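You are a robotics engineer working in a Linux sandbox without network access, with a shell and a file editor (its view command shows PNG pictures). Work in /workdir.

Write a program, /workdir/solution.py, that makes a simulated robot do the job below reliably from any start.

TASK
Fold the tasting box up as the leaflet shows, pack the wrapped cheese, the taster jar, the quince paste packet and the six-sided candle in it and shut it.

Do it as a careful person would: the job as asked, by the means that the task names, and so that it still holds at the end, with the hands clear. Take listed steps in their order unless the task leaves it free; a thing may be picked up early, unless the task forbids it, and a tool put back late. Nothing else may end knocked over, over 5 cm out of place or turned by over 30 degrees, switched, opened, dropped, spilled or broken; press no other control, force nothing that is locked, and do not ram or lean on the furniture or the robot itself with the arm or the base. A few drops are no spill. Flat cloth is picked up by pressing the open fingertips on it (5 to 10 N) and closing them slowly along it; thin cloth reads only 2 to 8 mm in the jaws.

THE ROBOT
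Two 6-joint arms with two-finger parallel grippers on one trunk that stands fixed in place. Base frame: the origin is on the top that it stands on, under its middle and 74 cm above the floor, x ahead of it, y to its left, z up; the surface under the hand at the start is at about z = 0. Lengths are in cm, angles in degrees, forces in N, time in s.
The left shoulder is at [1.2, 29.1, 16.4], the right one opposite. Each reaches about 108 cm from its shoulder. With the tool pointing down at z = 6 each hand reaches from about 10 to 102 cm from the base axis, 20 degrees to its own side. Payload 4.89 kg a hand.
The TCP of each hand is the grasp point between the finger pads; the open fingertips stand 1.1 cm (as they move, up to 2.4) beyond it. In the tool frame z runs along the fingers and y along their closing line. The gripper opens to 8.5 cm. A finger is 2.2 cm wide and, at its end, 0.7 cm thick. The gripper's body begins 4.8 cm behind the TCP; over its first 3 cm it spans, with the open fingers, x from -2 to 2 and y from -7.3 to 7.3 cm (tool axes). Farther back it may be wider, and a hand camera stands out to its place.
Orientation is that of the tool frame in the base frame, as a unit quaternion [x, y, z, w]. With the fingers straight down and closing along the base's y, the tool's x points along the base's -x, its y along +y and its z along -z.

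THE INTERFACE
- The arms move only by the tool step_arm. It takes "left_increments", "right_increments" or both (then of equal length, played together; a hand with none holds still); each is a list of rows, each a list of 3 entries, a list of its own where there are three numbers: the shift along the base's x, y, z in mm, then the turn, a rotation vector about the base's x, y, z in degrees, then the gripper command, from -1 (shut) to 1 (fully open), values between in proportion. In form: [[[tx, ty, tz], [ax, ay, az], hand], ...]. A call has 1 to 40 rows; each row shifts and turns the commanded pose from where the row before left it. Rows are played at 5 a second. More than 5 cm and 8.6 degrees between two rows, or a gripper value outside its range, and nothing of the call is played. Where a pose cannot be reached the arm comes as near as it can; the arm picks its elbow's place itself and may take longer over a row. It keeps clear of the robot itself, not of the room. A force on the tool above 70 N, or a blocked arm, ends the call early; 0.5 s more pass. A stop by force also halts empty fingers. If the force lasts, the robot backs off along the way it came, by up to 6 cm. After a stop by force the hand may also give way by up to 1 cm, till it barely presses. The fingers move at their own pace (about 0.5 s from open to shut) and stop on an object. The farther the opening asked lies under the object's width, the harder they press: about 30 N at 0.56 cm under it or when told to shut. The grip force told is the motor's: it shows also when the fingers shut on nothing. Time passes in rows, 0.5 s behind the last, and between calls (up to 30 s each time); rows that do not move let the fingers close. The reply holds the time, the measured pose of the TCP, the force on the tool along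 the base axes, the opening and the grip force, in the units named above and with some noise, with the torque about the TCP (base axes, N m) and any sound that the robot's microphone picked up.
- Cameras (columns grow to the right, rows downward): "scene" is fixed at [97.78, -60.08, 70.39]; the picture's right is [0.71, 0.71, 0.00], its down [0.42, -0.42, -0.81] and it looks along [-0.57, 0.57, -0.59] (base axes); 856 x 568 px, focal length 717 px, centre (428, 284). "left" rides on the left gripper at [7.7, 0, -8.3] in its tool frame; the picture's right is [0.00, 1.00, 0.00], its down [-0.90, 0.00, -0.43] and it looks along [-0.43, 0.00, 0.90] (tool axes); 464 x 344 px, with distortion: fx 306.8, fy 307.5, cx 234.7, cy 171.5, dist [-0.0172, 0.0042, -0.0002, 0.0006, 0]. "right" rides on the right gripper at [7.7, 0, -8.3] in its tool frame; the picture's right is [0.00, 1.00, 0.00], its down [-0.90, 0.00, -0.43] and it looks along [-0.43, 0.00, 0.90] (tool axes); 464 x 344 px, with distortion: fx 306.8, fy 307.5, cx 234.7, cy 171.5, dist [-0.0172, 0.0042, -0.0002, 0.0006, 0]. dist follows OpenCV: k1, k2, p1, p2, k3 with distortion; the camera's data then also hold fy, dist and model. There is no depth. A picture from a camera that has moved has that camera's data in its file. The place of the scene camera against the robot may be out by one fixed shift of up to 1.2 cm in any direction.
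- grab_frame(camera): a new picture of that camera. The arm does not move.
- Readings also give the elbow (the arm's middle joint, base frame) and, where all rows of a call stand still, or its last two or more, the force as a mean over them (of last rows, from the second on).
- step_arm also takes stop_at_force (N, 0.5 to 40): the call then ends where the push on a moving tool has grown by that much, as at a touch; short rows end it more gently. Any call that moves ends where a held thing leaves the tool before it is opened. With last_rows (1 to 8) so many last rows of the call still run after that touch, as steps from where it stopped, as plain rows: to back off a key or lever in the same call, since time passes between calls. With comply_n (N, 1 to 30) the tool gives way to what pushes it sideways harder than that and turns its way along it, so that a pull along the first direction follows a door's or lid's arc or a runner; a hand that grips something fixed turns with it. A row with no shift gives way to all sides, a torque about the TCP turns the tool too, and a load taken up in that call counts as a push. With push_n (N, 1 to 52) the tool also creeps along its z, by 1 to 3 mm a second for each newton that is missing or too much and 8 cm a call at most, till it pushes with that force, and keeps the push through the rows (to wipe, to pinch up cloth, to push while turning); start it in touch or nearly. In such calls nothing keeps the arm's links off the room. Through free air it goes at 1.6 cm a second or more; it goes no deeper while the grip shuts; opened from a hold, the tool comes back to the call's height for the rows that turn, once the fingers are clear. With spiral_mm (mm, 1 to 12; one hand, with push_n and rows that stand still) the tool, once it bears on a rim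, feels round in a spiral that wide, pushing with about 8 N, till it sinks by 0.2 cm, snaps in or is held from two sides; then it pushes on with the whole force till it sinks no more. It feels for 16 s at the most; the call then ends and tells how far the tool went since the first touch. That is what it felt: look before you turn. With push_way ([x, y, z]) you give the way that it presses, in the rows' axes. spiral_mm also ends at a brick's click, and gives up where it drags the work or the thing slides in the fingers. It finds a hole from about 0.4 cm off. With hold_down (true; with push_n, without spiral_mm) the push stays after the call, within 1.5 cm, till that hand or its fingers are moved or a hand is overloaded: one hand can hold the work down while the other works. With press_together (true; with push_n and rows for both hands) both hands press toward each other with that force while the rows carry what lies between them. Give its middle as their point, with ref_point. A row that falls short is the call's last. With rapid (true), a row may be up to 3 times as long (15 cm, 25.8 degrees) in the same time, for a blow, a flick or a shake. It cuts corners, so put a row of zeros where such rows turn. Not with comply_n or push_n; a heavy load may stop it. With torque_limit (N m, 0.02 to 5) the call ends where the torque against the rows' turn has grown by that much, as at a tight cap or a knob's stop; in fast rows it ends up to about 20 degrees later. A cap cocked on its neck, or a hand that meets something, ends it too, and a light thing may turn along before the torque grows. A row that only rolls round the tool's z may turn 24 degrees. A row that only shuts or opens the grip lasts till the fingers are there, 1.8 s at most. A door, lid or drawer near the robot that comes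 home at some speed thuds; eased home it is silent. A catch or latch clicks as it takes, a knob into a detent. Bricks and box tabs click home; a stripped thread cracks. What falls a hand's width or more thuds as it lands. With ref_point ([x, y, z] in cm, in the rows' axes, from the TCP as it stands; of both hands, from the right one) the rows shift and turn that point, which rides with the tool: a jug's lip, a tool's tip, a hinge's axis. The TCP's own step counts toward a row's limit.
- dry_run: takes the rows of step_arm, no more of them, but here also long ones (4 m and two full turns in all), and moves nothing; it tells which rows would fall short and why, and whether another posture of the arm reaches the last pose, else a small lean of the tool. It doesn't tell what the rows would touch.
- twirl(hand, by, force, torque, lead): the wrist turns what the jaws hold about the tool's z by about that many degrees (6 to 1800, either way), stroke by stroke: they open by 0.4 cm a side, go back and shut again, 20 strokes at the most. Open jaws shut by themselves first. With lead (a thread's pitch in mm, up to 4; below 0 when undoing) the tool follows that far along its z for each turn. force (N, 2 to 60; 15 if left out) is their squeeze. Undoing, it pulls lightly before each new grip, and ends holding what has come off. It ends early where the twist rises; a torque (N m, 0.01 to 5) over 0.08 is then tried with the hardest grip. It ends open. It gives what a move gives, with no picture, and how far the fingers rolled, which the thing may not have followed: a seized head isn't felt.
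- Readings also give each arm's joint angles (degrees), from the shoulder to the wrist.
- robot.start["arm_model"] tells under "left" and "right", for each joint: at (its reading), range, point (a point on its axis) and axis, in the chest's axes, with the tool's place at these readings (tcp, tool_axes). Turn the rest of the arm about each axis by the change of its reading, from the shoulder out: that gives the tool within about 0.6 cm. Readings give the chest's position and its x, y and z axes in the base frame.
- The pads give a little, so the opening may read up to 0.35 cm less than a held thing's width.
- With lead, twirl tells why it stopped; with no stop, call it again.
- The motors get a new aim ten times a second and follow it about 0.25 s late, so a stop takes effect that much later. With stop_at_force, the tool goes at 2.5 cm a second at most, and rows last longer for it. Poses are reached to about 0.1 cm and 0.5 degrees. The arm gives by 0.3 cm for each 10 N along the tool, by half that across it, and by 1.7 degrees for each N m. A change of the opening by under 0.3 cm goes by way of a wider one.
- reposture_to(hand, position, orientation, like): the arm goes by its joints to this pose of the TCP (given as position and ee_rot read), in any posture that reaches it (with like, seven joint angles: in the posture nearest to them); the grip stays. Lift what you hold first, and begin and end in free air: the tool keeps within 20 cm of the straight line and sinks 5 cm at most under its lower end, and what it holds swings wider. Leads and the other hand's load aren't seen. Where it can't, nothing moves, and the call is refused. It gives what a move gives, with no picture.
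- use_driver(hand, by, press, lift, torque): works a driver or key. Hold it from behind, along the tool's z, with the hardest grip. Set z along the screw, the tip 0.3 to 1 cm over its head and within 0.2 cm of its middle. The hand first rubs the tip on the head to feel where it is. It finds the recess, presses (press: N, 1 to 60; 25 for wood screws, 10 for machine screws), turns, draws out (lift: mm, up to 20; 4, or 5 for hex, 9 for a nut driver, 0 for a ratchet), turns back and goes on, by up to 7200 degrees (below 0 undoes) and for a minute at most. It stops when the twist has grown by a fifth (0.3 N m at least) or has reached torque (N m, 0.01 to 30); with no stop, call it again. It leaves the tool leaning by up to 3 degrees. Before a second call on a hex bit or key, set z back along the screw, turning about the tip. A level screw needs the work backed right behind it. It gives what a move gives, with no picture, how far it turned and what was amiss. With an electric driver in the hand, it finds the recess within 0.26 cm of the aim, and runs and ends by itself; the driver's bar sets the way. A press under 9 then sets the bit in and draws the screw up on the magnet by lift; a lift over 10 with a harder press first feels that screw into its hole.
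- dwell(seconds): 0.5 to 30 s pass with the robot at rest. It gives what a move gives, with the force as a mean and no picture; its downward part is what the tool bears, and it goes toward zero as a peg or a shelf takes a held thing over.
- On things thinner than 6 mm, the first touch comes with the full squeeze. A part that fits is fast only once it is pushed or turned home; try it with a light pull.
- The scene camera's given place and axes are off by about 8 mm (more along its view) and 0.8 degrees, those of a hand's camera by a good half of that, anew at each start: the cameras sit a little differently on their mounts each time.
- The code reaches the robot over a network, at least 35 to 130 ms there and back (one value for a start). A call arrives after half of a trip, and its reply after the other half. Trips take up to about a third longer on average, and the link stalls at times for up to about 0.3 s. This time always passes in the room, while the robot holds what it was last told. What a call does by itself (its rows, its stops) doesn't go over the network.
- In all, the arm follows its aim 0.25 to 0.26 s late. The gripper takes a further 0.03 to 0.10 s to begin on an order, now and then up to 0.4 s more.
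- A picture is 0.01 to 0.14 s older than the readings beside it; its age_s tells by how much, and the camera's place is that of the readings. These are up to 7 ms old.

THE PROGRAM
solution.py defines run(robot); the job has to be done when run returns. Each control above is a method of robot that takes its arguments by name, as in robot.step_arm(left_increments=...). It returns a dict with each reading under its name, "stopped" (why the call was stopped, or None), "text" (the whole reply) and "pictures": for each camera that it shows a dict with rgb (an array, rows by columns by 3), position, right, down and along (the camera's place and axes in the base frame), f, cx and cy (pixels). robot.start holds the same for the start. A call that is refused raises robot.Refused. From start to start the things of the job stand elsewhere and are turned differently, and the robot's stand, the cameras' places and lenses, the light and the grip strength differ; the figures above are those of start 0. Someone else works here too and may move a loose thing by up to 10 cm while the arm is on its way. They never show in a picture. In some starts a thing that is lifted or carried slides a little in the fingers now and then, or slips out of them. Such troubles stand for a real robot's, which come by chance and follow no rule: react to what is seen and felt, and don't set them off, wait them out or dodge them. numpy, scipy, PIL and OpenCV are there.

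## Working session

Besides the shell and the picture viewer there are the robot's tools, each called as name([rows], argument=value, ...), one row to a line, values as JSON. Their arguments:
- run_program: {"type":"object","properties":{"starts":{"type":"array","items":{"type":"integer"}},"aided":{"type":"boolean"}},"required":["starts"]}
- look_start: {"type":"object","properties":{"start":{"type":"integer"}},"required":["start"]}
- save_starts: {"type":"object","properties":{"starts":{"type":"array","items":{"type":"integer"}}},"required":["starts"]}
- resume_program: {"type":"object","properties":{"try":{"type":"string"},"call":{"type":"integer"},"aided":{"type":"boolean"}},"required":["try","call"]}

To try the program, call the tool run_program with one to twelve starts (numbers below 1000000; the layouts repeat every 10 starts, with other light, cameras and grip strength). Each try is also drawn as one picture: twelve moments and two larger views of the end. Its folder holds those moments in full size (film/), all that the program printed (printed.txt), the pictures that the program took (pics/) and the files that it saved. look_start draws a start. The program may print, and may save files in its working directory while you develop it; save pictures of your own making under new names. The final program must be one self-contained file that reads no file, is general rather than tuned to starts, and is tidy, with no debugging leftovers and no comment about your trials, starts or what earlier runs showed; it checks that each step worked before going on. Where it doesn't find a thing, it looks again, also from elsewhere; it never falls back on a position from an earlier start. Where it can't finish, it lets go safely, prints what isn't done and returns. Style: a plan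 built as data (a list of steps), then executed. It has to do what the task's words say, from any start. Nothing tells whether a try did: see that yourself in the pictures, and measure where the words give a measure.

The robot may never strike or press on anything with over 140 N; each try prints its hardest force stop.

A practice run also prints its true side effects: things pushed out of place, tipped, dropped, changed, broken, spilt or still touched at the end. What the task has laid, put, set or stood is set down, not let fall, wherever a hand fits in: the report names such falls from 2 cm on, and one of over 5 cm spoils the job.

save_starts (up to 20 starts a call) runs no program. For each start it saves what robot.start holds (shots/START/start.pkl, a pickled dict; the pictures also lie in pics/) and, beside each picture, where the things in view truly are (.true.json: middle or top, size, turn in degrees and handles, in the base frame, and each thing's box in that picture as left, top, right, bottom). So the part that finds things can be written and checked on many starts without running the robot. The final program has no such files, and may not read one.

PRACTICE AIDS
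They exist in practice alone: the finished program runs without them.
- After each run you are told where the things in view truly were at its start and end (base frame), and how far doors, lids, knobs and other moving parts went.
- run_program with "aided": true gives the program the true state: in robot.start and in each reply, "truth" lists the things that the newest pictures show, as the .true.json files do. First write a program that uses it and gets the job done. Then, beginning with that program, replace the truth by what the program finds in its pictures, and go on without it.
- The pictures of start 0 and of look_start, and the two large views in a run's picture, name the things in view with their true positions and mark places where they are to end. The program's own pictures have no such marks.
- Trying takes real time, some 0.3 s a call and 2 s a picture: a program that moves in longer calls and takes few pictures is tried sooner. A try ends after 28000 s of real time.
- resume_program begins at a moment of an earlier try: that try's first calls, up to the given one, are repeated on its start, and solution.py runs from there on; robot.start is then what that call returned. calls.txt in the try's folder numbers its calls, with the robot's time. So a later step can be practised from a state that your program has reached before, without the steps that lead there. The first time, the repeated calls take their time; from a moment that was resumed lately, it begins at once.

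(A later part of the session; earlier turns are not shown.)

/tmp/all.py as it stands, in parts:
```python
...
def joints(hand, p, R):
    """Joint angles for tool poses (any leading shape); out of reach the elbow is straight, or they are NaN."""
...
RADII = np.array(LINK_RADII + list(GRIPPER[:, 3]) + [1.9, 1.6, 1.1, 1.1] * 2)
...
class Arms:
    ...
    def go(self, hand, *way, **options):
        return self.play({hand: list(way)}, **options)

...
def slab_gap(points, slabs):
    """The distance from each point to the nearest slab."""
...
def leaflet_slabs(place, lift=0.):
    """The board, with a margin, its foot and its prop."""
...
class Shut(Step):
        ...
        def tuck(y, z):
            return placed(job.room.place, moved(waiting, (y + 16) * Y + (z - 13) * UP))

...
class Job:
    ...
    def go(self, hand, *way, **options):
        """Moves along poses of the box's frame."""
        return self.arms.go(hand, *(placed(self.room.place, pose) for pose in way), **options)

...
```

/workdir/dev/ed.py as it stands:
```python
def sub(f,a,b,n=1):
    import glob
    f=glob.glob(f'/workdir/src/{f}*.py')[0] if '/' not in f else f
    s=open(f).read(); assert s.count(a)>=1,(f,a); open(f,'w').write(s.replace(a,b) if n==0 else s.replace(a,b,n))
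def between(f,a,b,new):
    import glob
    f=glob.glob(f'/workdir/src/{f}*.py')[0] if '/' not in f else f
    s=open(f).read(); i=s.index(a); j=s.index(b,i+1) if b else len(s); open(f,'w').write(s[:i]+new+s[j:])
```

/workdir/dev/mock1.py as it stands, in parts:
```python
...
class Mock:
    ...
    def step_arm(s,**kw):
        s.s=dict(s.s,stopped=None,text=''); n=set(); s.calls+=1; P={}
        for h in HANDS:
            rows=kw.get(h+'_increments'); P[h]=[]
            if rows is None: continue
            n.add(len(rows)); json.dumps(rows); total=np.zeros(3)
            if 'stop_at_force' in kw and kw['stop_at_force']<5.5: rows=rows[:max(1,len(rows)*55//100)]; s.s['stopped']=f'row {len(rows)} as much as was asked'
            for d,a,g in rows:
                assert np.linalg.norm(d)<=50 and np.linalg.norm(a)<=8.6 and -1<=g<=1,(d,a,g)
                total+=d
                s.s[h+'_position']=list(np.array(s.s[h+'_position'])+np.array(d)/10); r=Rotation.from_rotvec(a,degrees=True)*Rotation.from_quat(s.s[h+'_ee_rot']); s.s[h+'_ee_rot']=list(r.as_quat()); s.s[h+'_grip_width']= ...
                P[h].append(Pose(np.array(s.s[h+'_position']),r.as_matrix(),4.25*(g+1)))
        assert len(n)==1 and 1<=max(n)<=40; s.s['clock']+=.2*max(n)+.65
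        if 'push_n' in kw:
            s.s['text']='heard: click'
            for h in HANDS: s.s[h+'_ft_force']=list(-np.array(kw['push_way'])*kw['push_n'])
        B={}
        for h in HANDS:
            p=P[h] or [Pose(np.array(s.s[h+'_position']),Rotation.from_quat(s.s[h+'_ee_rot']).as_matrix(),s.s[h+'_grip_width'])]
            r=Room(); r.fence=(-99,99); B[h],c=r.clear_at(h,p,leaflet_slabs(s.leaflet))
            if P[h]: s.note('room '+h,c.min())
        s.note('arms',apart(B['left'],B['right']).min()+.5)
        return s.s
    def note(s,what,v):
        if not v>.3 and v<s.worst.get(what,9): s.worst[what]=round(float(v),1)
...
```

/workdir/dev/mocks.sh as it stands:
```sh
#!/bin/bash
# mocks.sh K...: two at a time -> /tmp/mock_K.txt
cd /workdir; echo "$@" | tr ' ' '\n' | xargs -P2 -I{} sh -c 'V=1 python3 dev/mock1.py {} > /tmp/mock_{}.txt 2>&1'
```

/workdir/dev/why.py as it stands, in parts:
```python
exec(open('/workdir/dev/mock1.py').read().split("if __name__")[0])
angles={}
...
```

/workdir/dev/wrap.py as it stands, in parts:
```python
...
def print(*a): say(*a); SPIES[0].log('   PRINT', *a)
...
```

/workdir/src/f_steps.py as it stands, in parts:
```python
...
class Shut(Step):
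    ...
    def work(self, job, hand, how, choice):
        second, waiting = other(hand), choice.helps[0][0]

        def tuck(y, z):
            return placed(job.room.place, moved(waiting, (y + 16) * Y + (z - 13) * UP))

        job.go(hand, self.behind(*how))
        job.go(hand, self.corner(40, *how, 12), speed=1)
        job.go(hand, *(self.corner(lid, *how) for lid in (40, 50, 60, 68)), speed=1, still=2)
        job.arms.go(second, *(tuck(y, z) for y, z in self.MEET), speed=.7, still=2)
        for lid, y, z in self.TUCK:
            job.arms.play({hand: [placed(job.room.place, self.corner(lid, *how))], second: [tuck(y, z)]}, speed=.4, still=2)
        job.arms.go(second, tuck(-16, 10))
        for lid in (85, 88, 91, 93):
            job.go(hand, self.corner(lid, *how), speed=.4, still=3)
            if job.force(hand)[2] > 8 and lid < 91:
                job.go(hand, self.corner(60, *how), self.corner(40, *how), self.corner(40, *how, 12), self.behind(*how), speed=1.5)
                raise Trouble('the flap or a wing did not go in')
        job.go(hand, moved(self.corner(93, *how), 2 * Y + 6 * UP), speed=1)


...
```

```bash
cd /workdir && tail -22 /tmp/mock_1.txt | cut -c1-170; tail -8 /tmp/mock_5.txt | cut -c1-250; (NT=0 bash dev/mocks.sh 2 3 4 6 7 8 10 11 15 19 20 21 25 29 30 31 35 39 40 41 45 49 12 13 14 16 17 18 > /dev/null 2>&1 &)
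```

```text
  tuck in the right back ear left 3.3 t=498 cpu 0 
     stroke [48.5 18.2 -3.4] -> [ 46.5   9.2 -10.9] goal [ 46.5   9.2 -10.9]
  tuck in the left back ear  left 2.2 t=553 cpu 5 
  fold up the back wall      left 2.9 t=612 cpu 0 
       no route right [ 43.3  19.4  92.1 118.6  99.7  53.6] [ 63.   51.6  64.3 129.9 130.  -21.2] other [-22.5 -28.6 133.1 104.5  90.  -33.5] [36.7 40.2 19.7] [45.8  8.3 
  fold up the right wing     left 2.6 t=659 cpu 0 
     stroke [ 46.5   9.2 -10.9] -> [ 42.5  -2.8 -10.9] goal [ 42.5  -2.8 -10.9]
  fold up the left wing      right 2.6 t=741 cpu 4 
  fold up the flap           left 3.0 t=789 cpu 0 
     leaflet [16.2 -2.5 92. ] -> [16.2  2.5 92. ]
     park cheese [  42.9  -44.1 -136. ] -> [ 36. -54.   0.]
  pack the cheese            left 4.0 t=871 cpu 2 
  pack the jar               right 4.0 t=896 cpu 0 
  pack the quince paste      right 4.0 t=922 cpu 0 
     leaflet [16.2  2.5 92. ] -> [ 20.2 -12.5  92. ]
     park candle [ 33.  57. 270.] -> [45. 57.  0.]
  pack the candle            left 4.0 t=1008 cpu 2 
  fold the lid forward       left 4.0 t=1045 cpu 7 
     stroke [ 42.5  -2.8 -10.9] -> [ 44.5  12.2 -18.4] goal [ 44.5  12.2 -18.4]
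  shut the box               left 2.3 t=1112 cpu 8 
     leaflet [ 20.2 -12.5  92. ] -> [16.2 -2.5 92. ]
left 0 calls 416
  pack the jar               left 4.0 t=739 cpu 0 
  pack the quince paste      left 4.0 t=761 cpu 0 
  pack the candle            left 4.0 t=783 cpu 0 
     stroke [ 40.5  -8.1 -34.1] -> [  50.5   -5.1 -124.1] goal [  50.5   -5.1 -124.1]
  fold the lid forward       right 3.8 t=842 cpu 28 
     stroke [  50.5   -5.1 -124.1] -> [  48.5   -8.1 -139.1] goal [  48.5   -8.1 -139.1]
  shut the box               right 1.0 t=904 cpu 16 {'room left': -0.3}
left 0 calls 341
```

```bash
cd /workdir && python3 - <<'E'
s=open('dev/mock1.py').read()
s=s.replace("            if P[h]: s.note('room '+h,c.min())","""            if P[h]: s.note('room '+h,c.min())
            if P[h] and c.min()<0 and os.environ.get('DBG'):
                import inspect; q=joints(h,*p[c.argmin()][:2]); b=B[h][c.argmin()]; g=slab_gap(b,leaflet_slabs(s.leaflet))-RADII
                print('DBG',h,c.min().round(1),[f'{f.function}:{f.lineno}' for f in inspect.stack(0)[2:6]],p[c.argmin()].p,q,'leaf',g[2:].argmin()+2,g[2:].min().round(1),'table',(b[:,2]-RADII)[2:-8].min().round(1))""")
open('dev/mock1.py','w').write(s)
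E
DBG=1 NT=0 python3 dev/mock1.py 5 | grep DBG
```

```text
DBG left -0.3 ['go:290', 'work:1534', 'do:1213', 'do:2089'] [37.7  5.9 11.4] [  6.4   9.8 150.6 183.5  38.6  28.5] leaf 23 -0.3 table 10.1
```

```bash
cd /workdir && python3 - <<'E'
exec(open('dev/ed.py').read())
sub('f_',"job.arms.go(second, tuck(-16, 10))","job.arms.go(second, tuck(-12, 8.4), tuck(-16, 13))")
E
cat src/*.py > /tmp/all_chk.py; awk 'length>125' /tmp/all_chk.py | wc -l; awk 'length>120' /tmp/all_chk.py | wc -l; python3 -m pyflakes /tmp/all_chk.py 2>&1 | head; python3 - <<'E'
import re,ast,collections
s=open('/tmp/all_chk.py').read(); t=ast.parse(s)
names=collections.Counter(re.findall(r'\w+',s))
for n in ast.walk(t):
    if isinstance(n,(ast.FunctionDef,ast.ClassDef)) and names[n.name]<2: print('unused def',n.name)
    if isinstance(n,ast.Name) and isinstance(n.ctx,ast.Store) and names[n.id]<2: print('unused',n.id)
    if isinstance(n,ast.Attribute) and isinstance(n.ctx,ast.Store) and names[n.attr]<2: print('unused attr',n.attr)
    if isinstance(n,ast.FunctionDef):
        loads={m.id for m in ast.walk(n) if isinstance(m,ast.Name) and isinstance(m.ctx,ast.Load)}
        st={m.id for m in ast.walk(n) if isinstance(m,ast.Name) and isinstance(m.ctx,ast.Store)}|{a.arg for a in n.args.args}
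        u=st-loads-{'_','self'}
        if u: print('in',n.name,u)
E
for f in src/*.py; do awk -v f=$f 'length>120{print f":"FNR": "$0}' $f; done | cut -c5-
```

```text
35
53
python3.13: No module named pyflakes
in work {'choice'}
in work {'choice'}
in work {'choice'}
in do {'choice'}
in take_up {'step'}
unused FLAP
unused WING
a_geometry.py:162: BERTH = RADII + np.pad([0, .5, 1, 1.3, 1, 1, 1.3, 2, 3, 4, .5, 1.5, 4.2] + [.5] * 7 + [2, 1.5, 1.5, .5, .3], (0, 18))    # kept by the controller
b_motion.py:65:                 self.aim.update({hand: moved(self.pose(hand), w=some[min(count, first + 40) - 1][1].w) for hand, some in rows.items()})
c_box.py:33:         [(WING_X, 15.3), (10, 15.85), (11.2, 17), (12.4, 18.8), (13.25, 20.6), (13.25, 30.75), (WING_X, 32.55)]) * (side, 1))
c_box.py:54:     return {name: np.asarray(panel.outline) @ frames[name][0][:, :2].T + frames[name][1] for name, panel in PANELS.items()}
c_box.py:79: LEAFLET_GRIPS = [tip_pose(BOARD_EDGE + BOARD_UP * (BOARD_LENGTH - 3), side * sind(swing) - BOARD_UP * cosd(swing), side, OPEN)
d_sight.py:180:     return [a[found] for a in (panels, points, pixels + (offset[:, None] - BLOOM) * normals, normals, scale[:, 0])], len(found)
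d_sight.py:221:     return all(any(view.shows(carried(panel_frames(place, state), EDGE_PANEL[own], EDGE_POINT[own]))[1].mean() > .7 for view in views)
d_sight.py:239:     spread = np.array([3 + 9 * wide, 3 + 9 * wide, 10, *(40 if name in unsure else size for name, size in loose.items())])
d_sight.py:299:             np.add.at(kernel, tuple(np.rint(points @ turn(yaw)[:2, :2].T / cell).astype(int).T + half), weight / len(points))
e_room.py:69:         self.failures, self.random, self.passed = 0, np.random.default_rng(0), {hand: np.zeros((0, 6)) for hand in HANDS}
e_room.py:80:             self.swing[hand] = np.array([[barred[barred < 20].max(initial=-169) - 1, barred[barred > 20].min(initial=169) + 1],
e_room.py:131:         """An arm's balls, and how clear it is of its joints' stops, the table, the fence, the mast, itself and some slabs."""
e_room.py:247:         ways, tall = [[moved(grip, max(7, lift) * UP), grip] for grip in grips], [slab for slab in own if slab[0][2] > 6]
e_room.py:249:         merit = np.where(clear > TIGHT, np.minimum(clear, AMPLE) + 4 * np.arange(7)[:, None] + 2 * self.whim(*clear.shape), -99)[:, 1:]
e_room.py:285:         space = np.minimum(self.inside(spots) + 2.5, (np.linalg.norm((spots[:, None] - others)[..., :2], axis=2) - others[:, 2]).min(1))
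e_room.py:286:         away = Footprint(outlines([self.angles])).gaps(self.place + steps(0, 1, 1 / 6)[:, None] * (goal - self.place), spots).min(0)
e_room.py:287:         cost = np.linalg.norm((spots - self.things[name])[:, :2], axis=1) - 4 * np.minimum(away, 18) - 12 * np.minimum(space, 9)
e_room.py:306:             far = np.linalg.norm((starts[0] - SHOULDER * MIRROR[hand])[:2]) + np.linalg.norm((goals - starts[0])[:, :2], axis=1)
e_room.py:307:             merit = np.minimum(clear, 3) - swing / 400 - 4 * grip.R[2, 2] - far / 40 - grip.w / 4 + self.whim(*clear.shape) / 2
e_room.py:324:             need = np.minimum(room, (ends - .15 + .04 * np.linalg.norm((q[:, None] - nodes[:2]) * weights, axis=2)).min(1))
e_room.py:338:             between[:, 3] = between[:, 1] + between[:, 2] - random.uniform(*np.sort(nodes[:2] @ [0, 1, 1, -1, 0, 0]) + [-10, 10], count)
f_steps.py:34:     B, slabs = np.array([shape(way) for way in ways]), [slab for angles in states for slab in box_slabs(NOWHERE, angles)]
f_steps.py:35:     return list(compress(ways, (np.minimum(slab_gap(B, slabs), B[..., 2]) - RADII[HAND])[..., ~FINGERS[HAND]].min((1, 2)) > .3))
f_steps.py:62:         self.sweep = Footprint(outlines(self.states, [name for name in PANELS if np.ptp([c[name] for c in corners], axis=0).max() > 1]))
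f_steps.py:99:         return self.crease.edgewise(r * cosd(angle) + off * sind(angle), r * sind(angle) + off * (1 - cosd(angle)), lean, camera)
f_steps.py:170:         tip = [side * (self.edge + FINGER / 2 + out), panel.at[1] + panel.out[1] * self.r * cosd(angle), self.r * sind(angle) + up]
f_steps.py:179:         """Takes the edge where it stands at a first angle; tells whether it stayed on the fingers till it was upright."""
f_steps.py:227:             way += [crease.astride(9.3 * cosd(angle) + .7 * sind(angle), 9.3 * sind(angle), 4, 25) for angle in steps(35, 90, 5)]
f_steps.py:324:                      (45, 7, 16.5, 1), (67, 8, 16.5, 1), (89, 10, 16.5, .9), (89, 36, 16.5, .9), (89, 62, 16.5, .9)])      # along, off
f_steps.py:328:         return leaning(lid_point(wall, lid, along, off), np.interp(wall + lid, [40, 100, 140], [50, 35, 20]), azimuth, roll)
f_steps.py:336:         job.go(other(choice.hand), moved(choice.helps[0][0], 8 * UP - Y), moved(choice.helps[0][0], -Y), choice.helps[0][0])
f_steps.py:390:             job.arms.play({hand: [placed(job.room.place, self.corner(lid, *how))], second: [tuck(y, z)]}, speed=.4, still=2)
f_steps.py:395:                 job.go(hand, self.corner(60, *how), self.corner(40, *how), self.corner(40, *how, 12), self.behind(*how), speed=1.5)
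f_steps.py:402:     *(Fold(f'{SIDE_NAME[side]} side', (side * SIDE_X, 0), 5.36, 163, 3, 91, [(-x * side, y, CARD) for x in (4, 2) for y in (-3.5, 3.5)])
f_steps.py:408:     Raise('back wall', r=19, edge=13.25, load=6.5, top=97, upright={'back wall': 88, 'lid': 13}, rest=4, hold=(0, -1, CARD)),
f_steps.py:409:     *(Fold(f'{SIDE_NAME[side]} wing', (side * WING_X, 25), 4.55, 167, 1, 90, [(-x * side, y, CARD) for x in (3.5, 1.5) for y in (21, 28)])
f_steps.py:412:     Pack('cheese', RIGHT, FRONT), Pack('jar', RIGHT, BACK), Pack('quince paste', LEFT, BACK), Pack('candle', LEFT, FRONT),
g_job.py:60:         q = np.array([(a, b, c, b + c, 90, np.clip(now[5], -150, 150)) for a in range(-135, 136, 15) for b in (-45, -30, -15, 0, 15) for c in (70, 90, 110, 125)])
g_job.py:65:         if not any(self.travel(hand, Pose(*tool_at(hand, q[i]), self.arms.aim[hand].w)) for i in np.argsort(cost)[[0, 1, 3, 7, 15]]):
g_job.py:135:         return [View(camera, self.robot.grab_frame(camera=camera)['pictures'][camera], poses, self.fixes) for camera in cameras]
g_job.py:140:         poses = [leaning(point + height * UP + 11 * heading(azimuth + side) + height * sind(lean) * heading(azimuth + towards),
g_job.py:153:             self.bring({hand: Pose([34, 27, 45] * MIRROR[hand], tool(way * sind(raised) - UP * cosd(raised), -way), OPEN)
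g_job.py:167:         return match(views, pattern, np.column_stack([middle[:2] - half, middle[:2] + half]).ravel(), cell, yaws, allowed)
g_job.py:180:         place = self.search(views, thing_pattern(thing, .1), .1, place[2] + np.arange(-12, 13, 3) * (thing.period > 15), place, 1)[1]
g_job.py:190:         self.arms.play({hand: [self.above(hand, moved(self.arms.aim[hand], -self.arms.aim[hand].p[2] * UP), (45, 40, 35))] for hand in HANDS})
g_job.py:198:             if all([self.find_leaflet(views)] + [self.find_thing(name, views) for name in ('candle', 'cheese', 'quince paste', 'jar')]):
g_job.py:211:         loose = {name: SPREADS.get(name, 3) for name in [*room.angles, *unsure, *['base'] * ('back wall' in room.angles)]
g_job.py:235:             if found and room.within(accepts) and all(in_sight(views, room.place, room.angles, name) for name in accepts):
g_job.py:284:         self.go(hand, *(moved(pose, up * UP - out * inward) for out, up in ((.7, .17), (.1, .17), (.1, .08), (.1, 0))), speed=.3)
g_job.py:317:             grips = [way[0] for way in sparing([[moved(grip, up * UP) for up in (0, 4, 8, 12)] for grip in grips], [room.angles])]
g_job.py:356:             self.find_leaflet(self.look(*CAMERAS) + self.look_at(HANDS[int(room.leaflet[1] < 0)], put(room.leaflet, 14 * UP - 4 * Y), room.leaflet[2] - 90))
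g_job.py:402:                 overs = [moved(wide, height * unit(UP - slant * wide.R[:, 2])) for slant in (3, 1, 0) for height in (15, 12, 10)]
g_job.py:486:             self.park(name, room.place, [hand for hand in HANDS if room.clear_at(hand, [placed(goal, upright[0]) for goal in goals], room.slabs())[1].max() > TIGHT])
```

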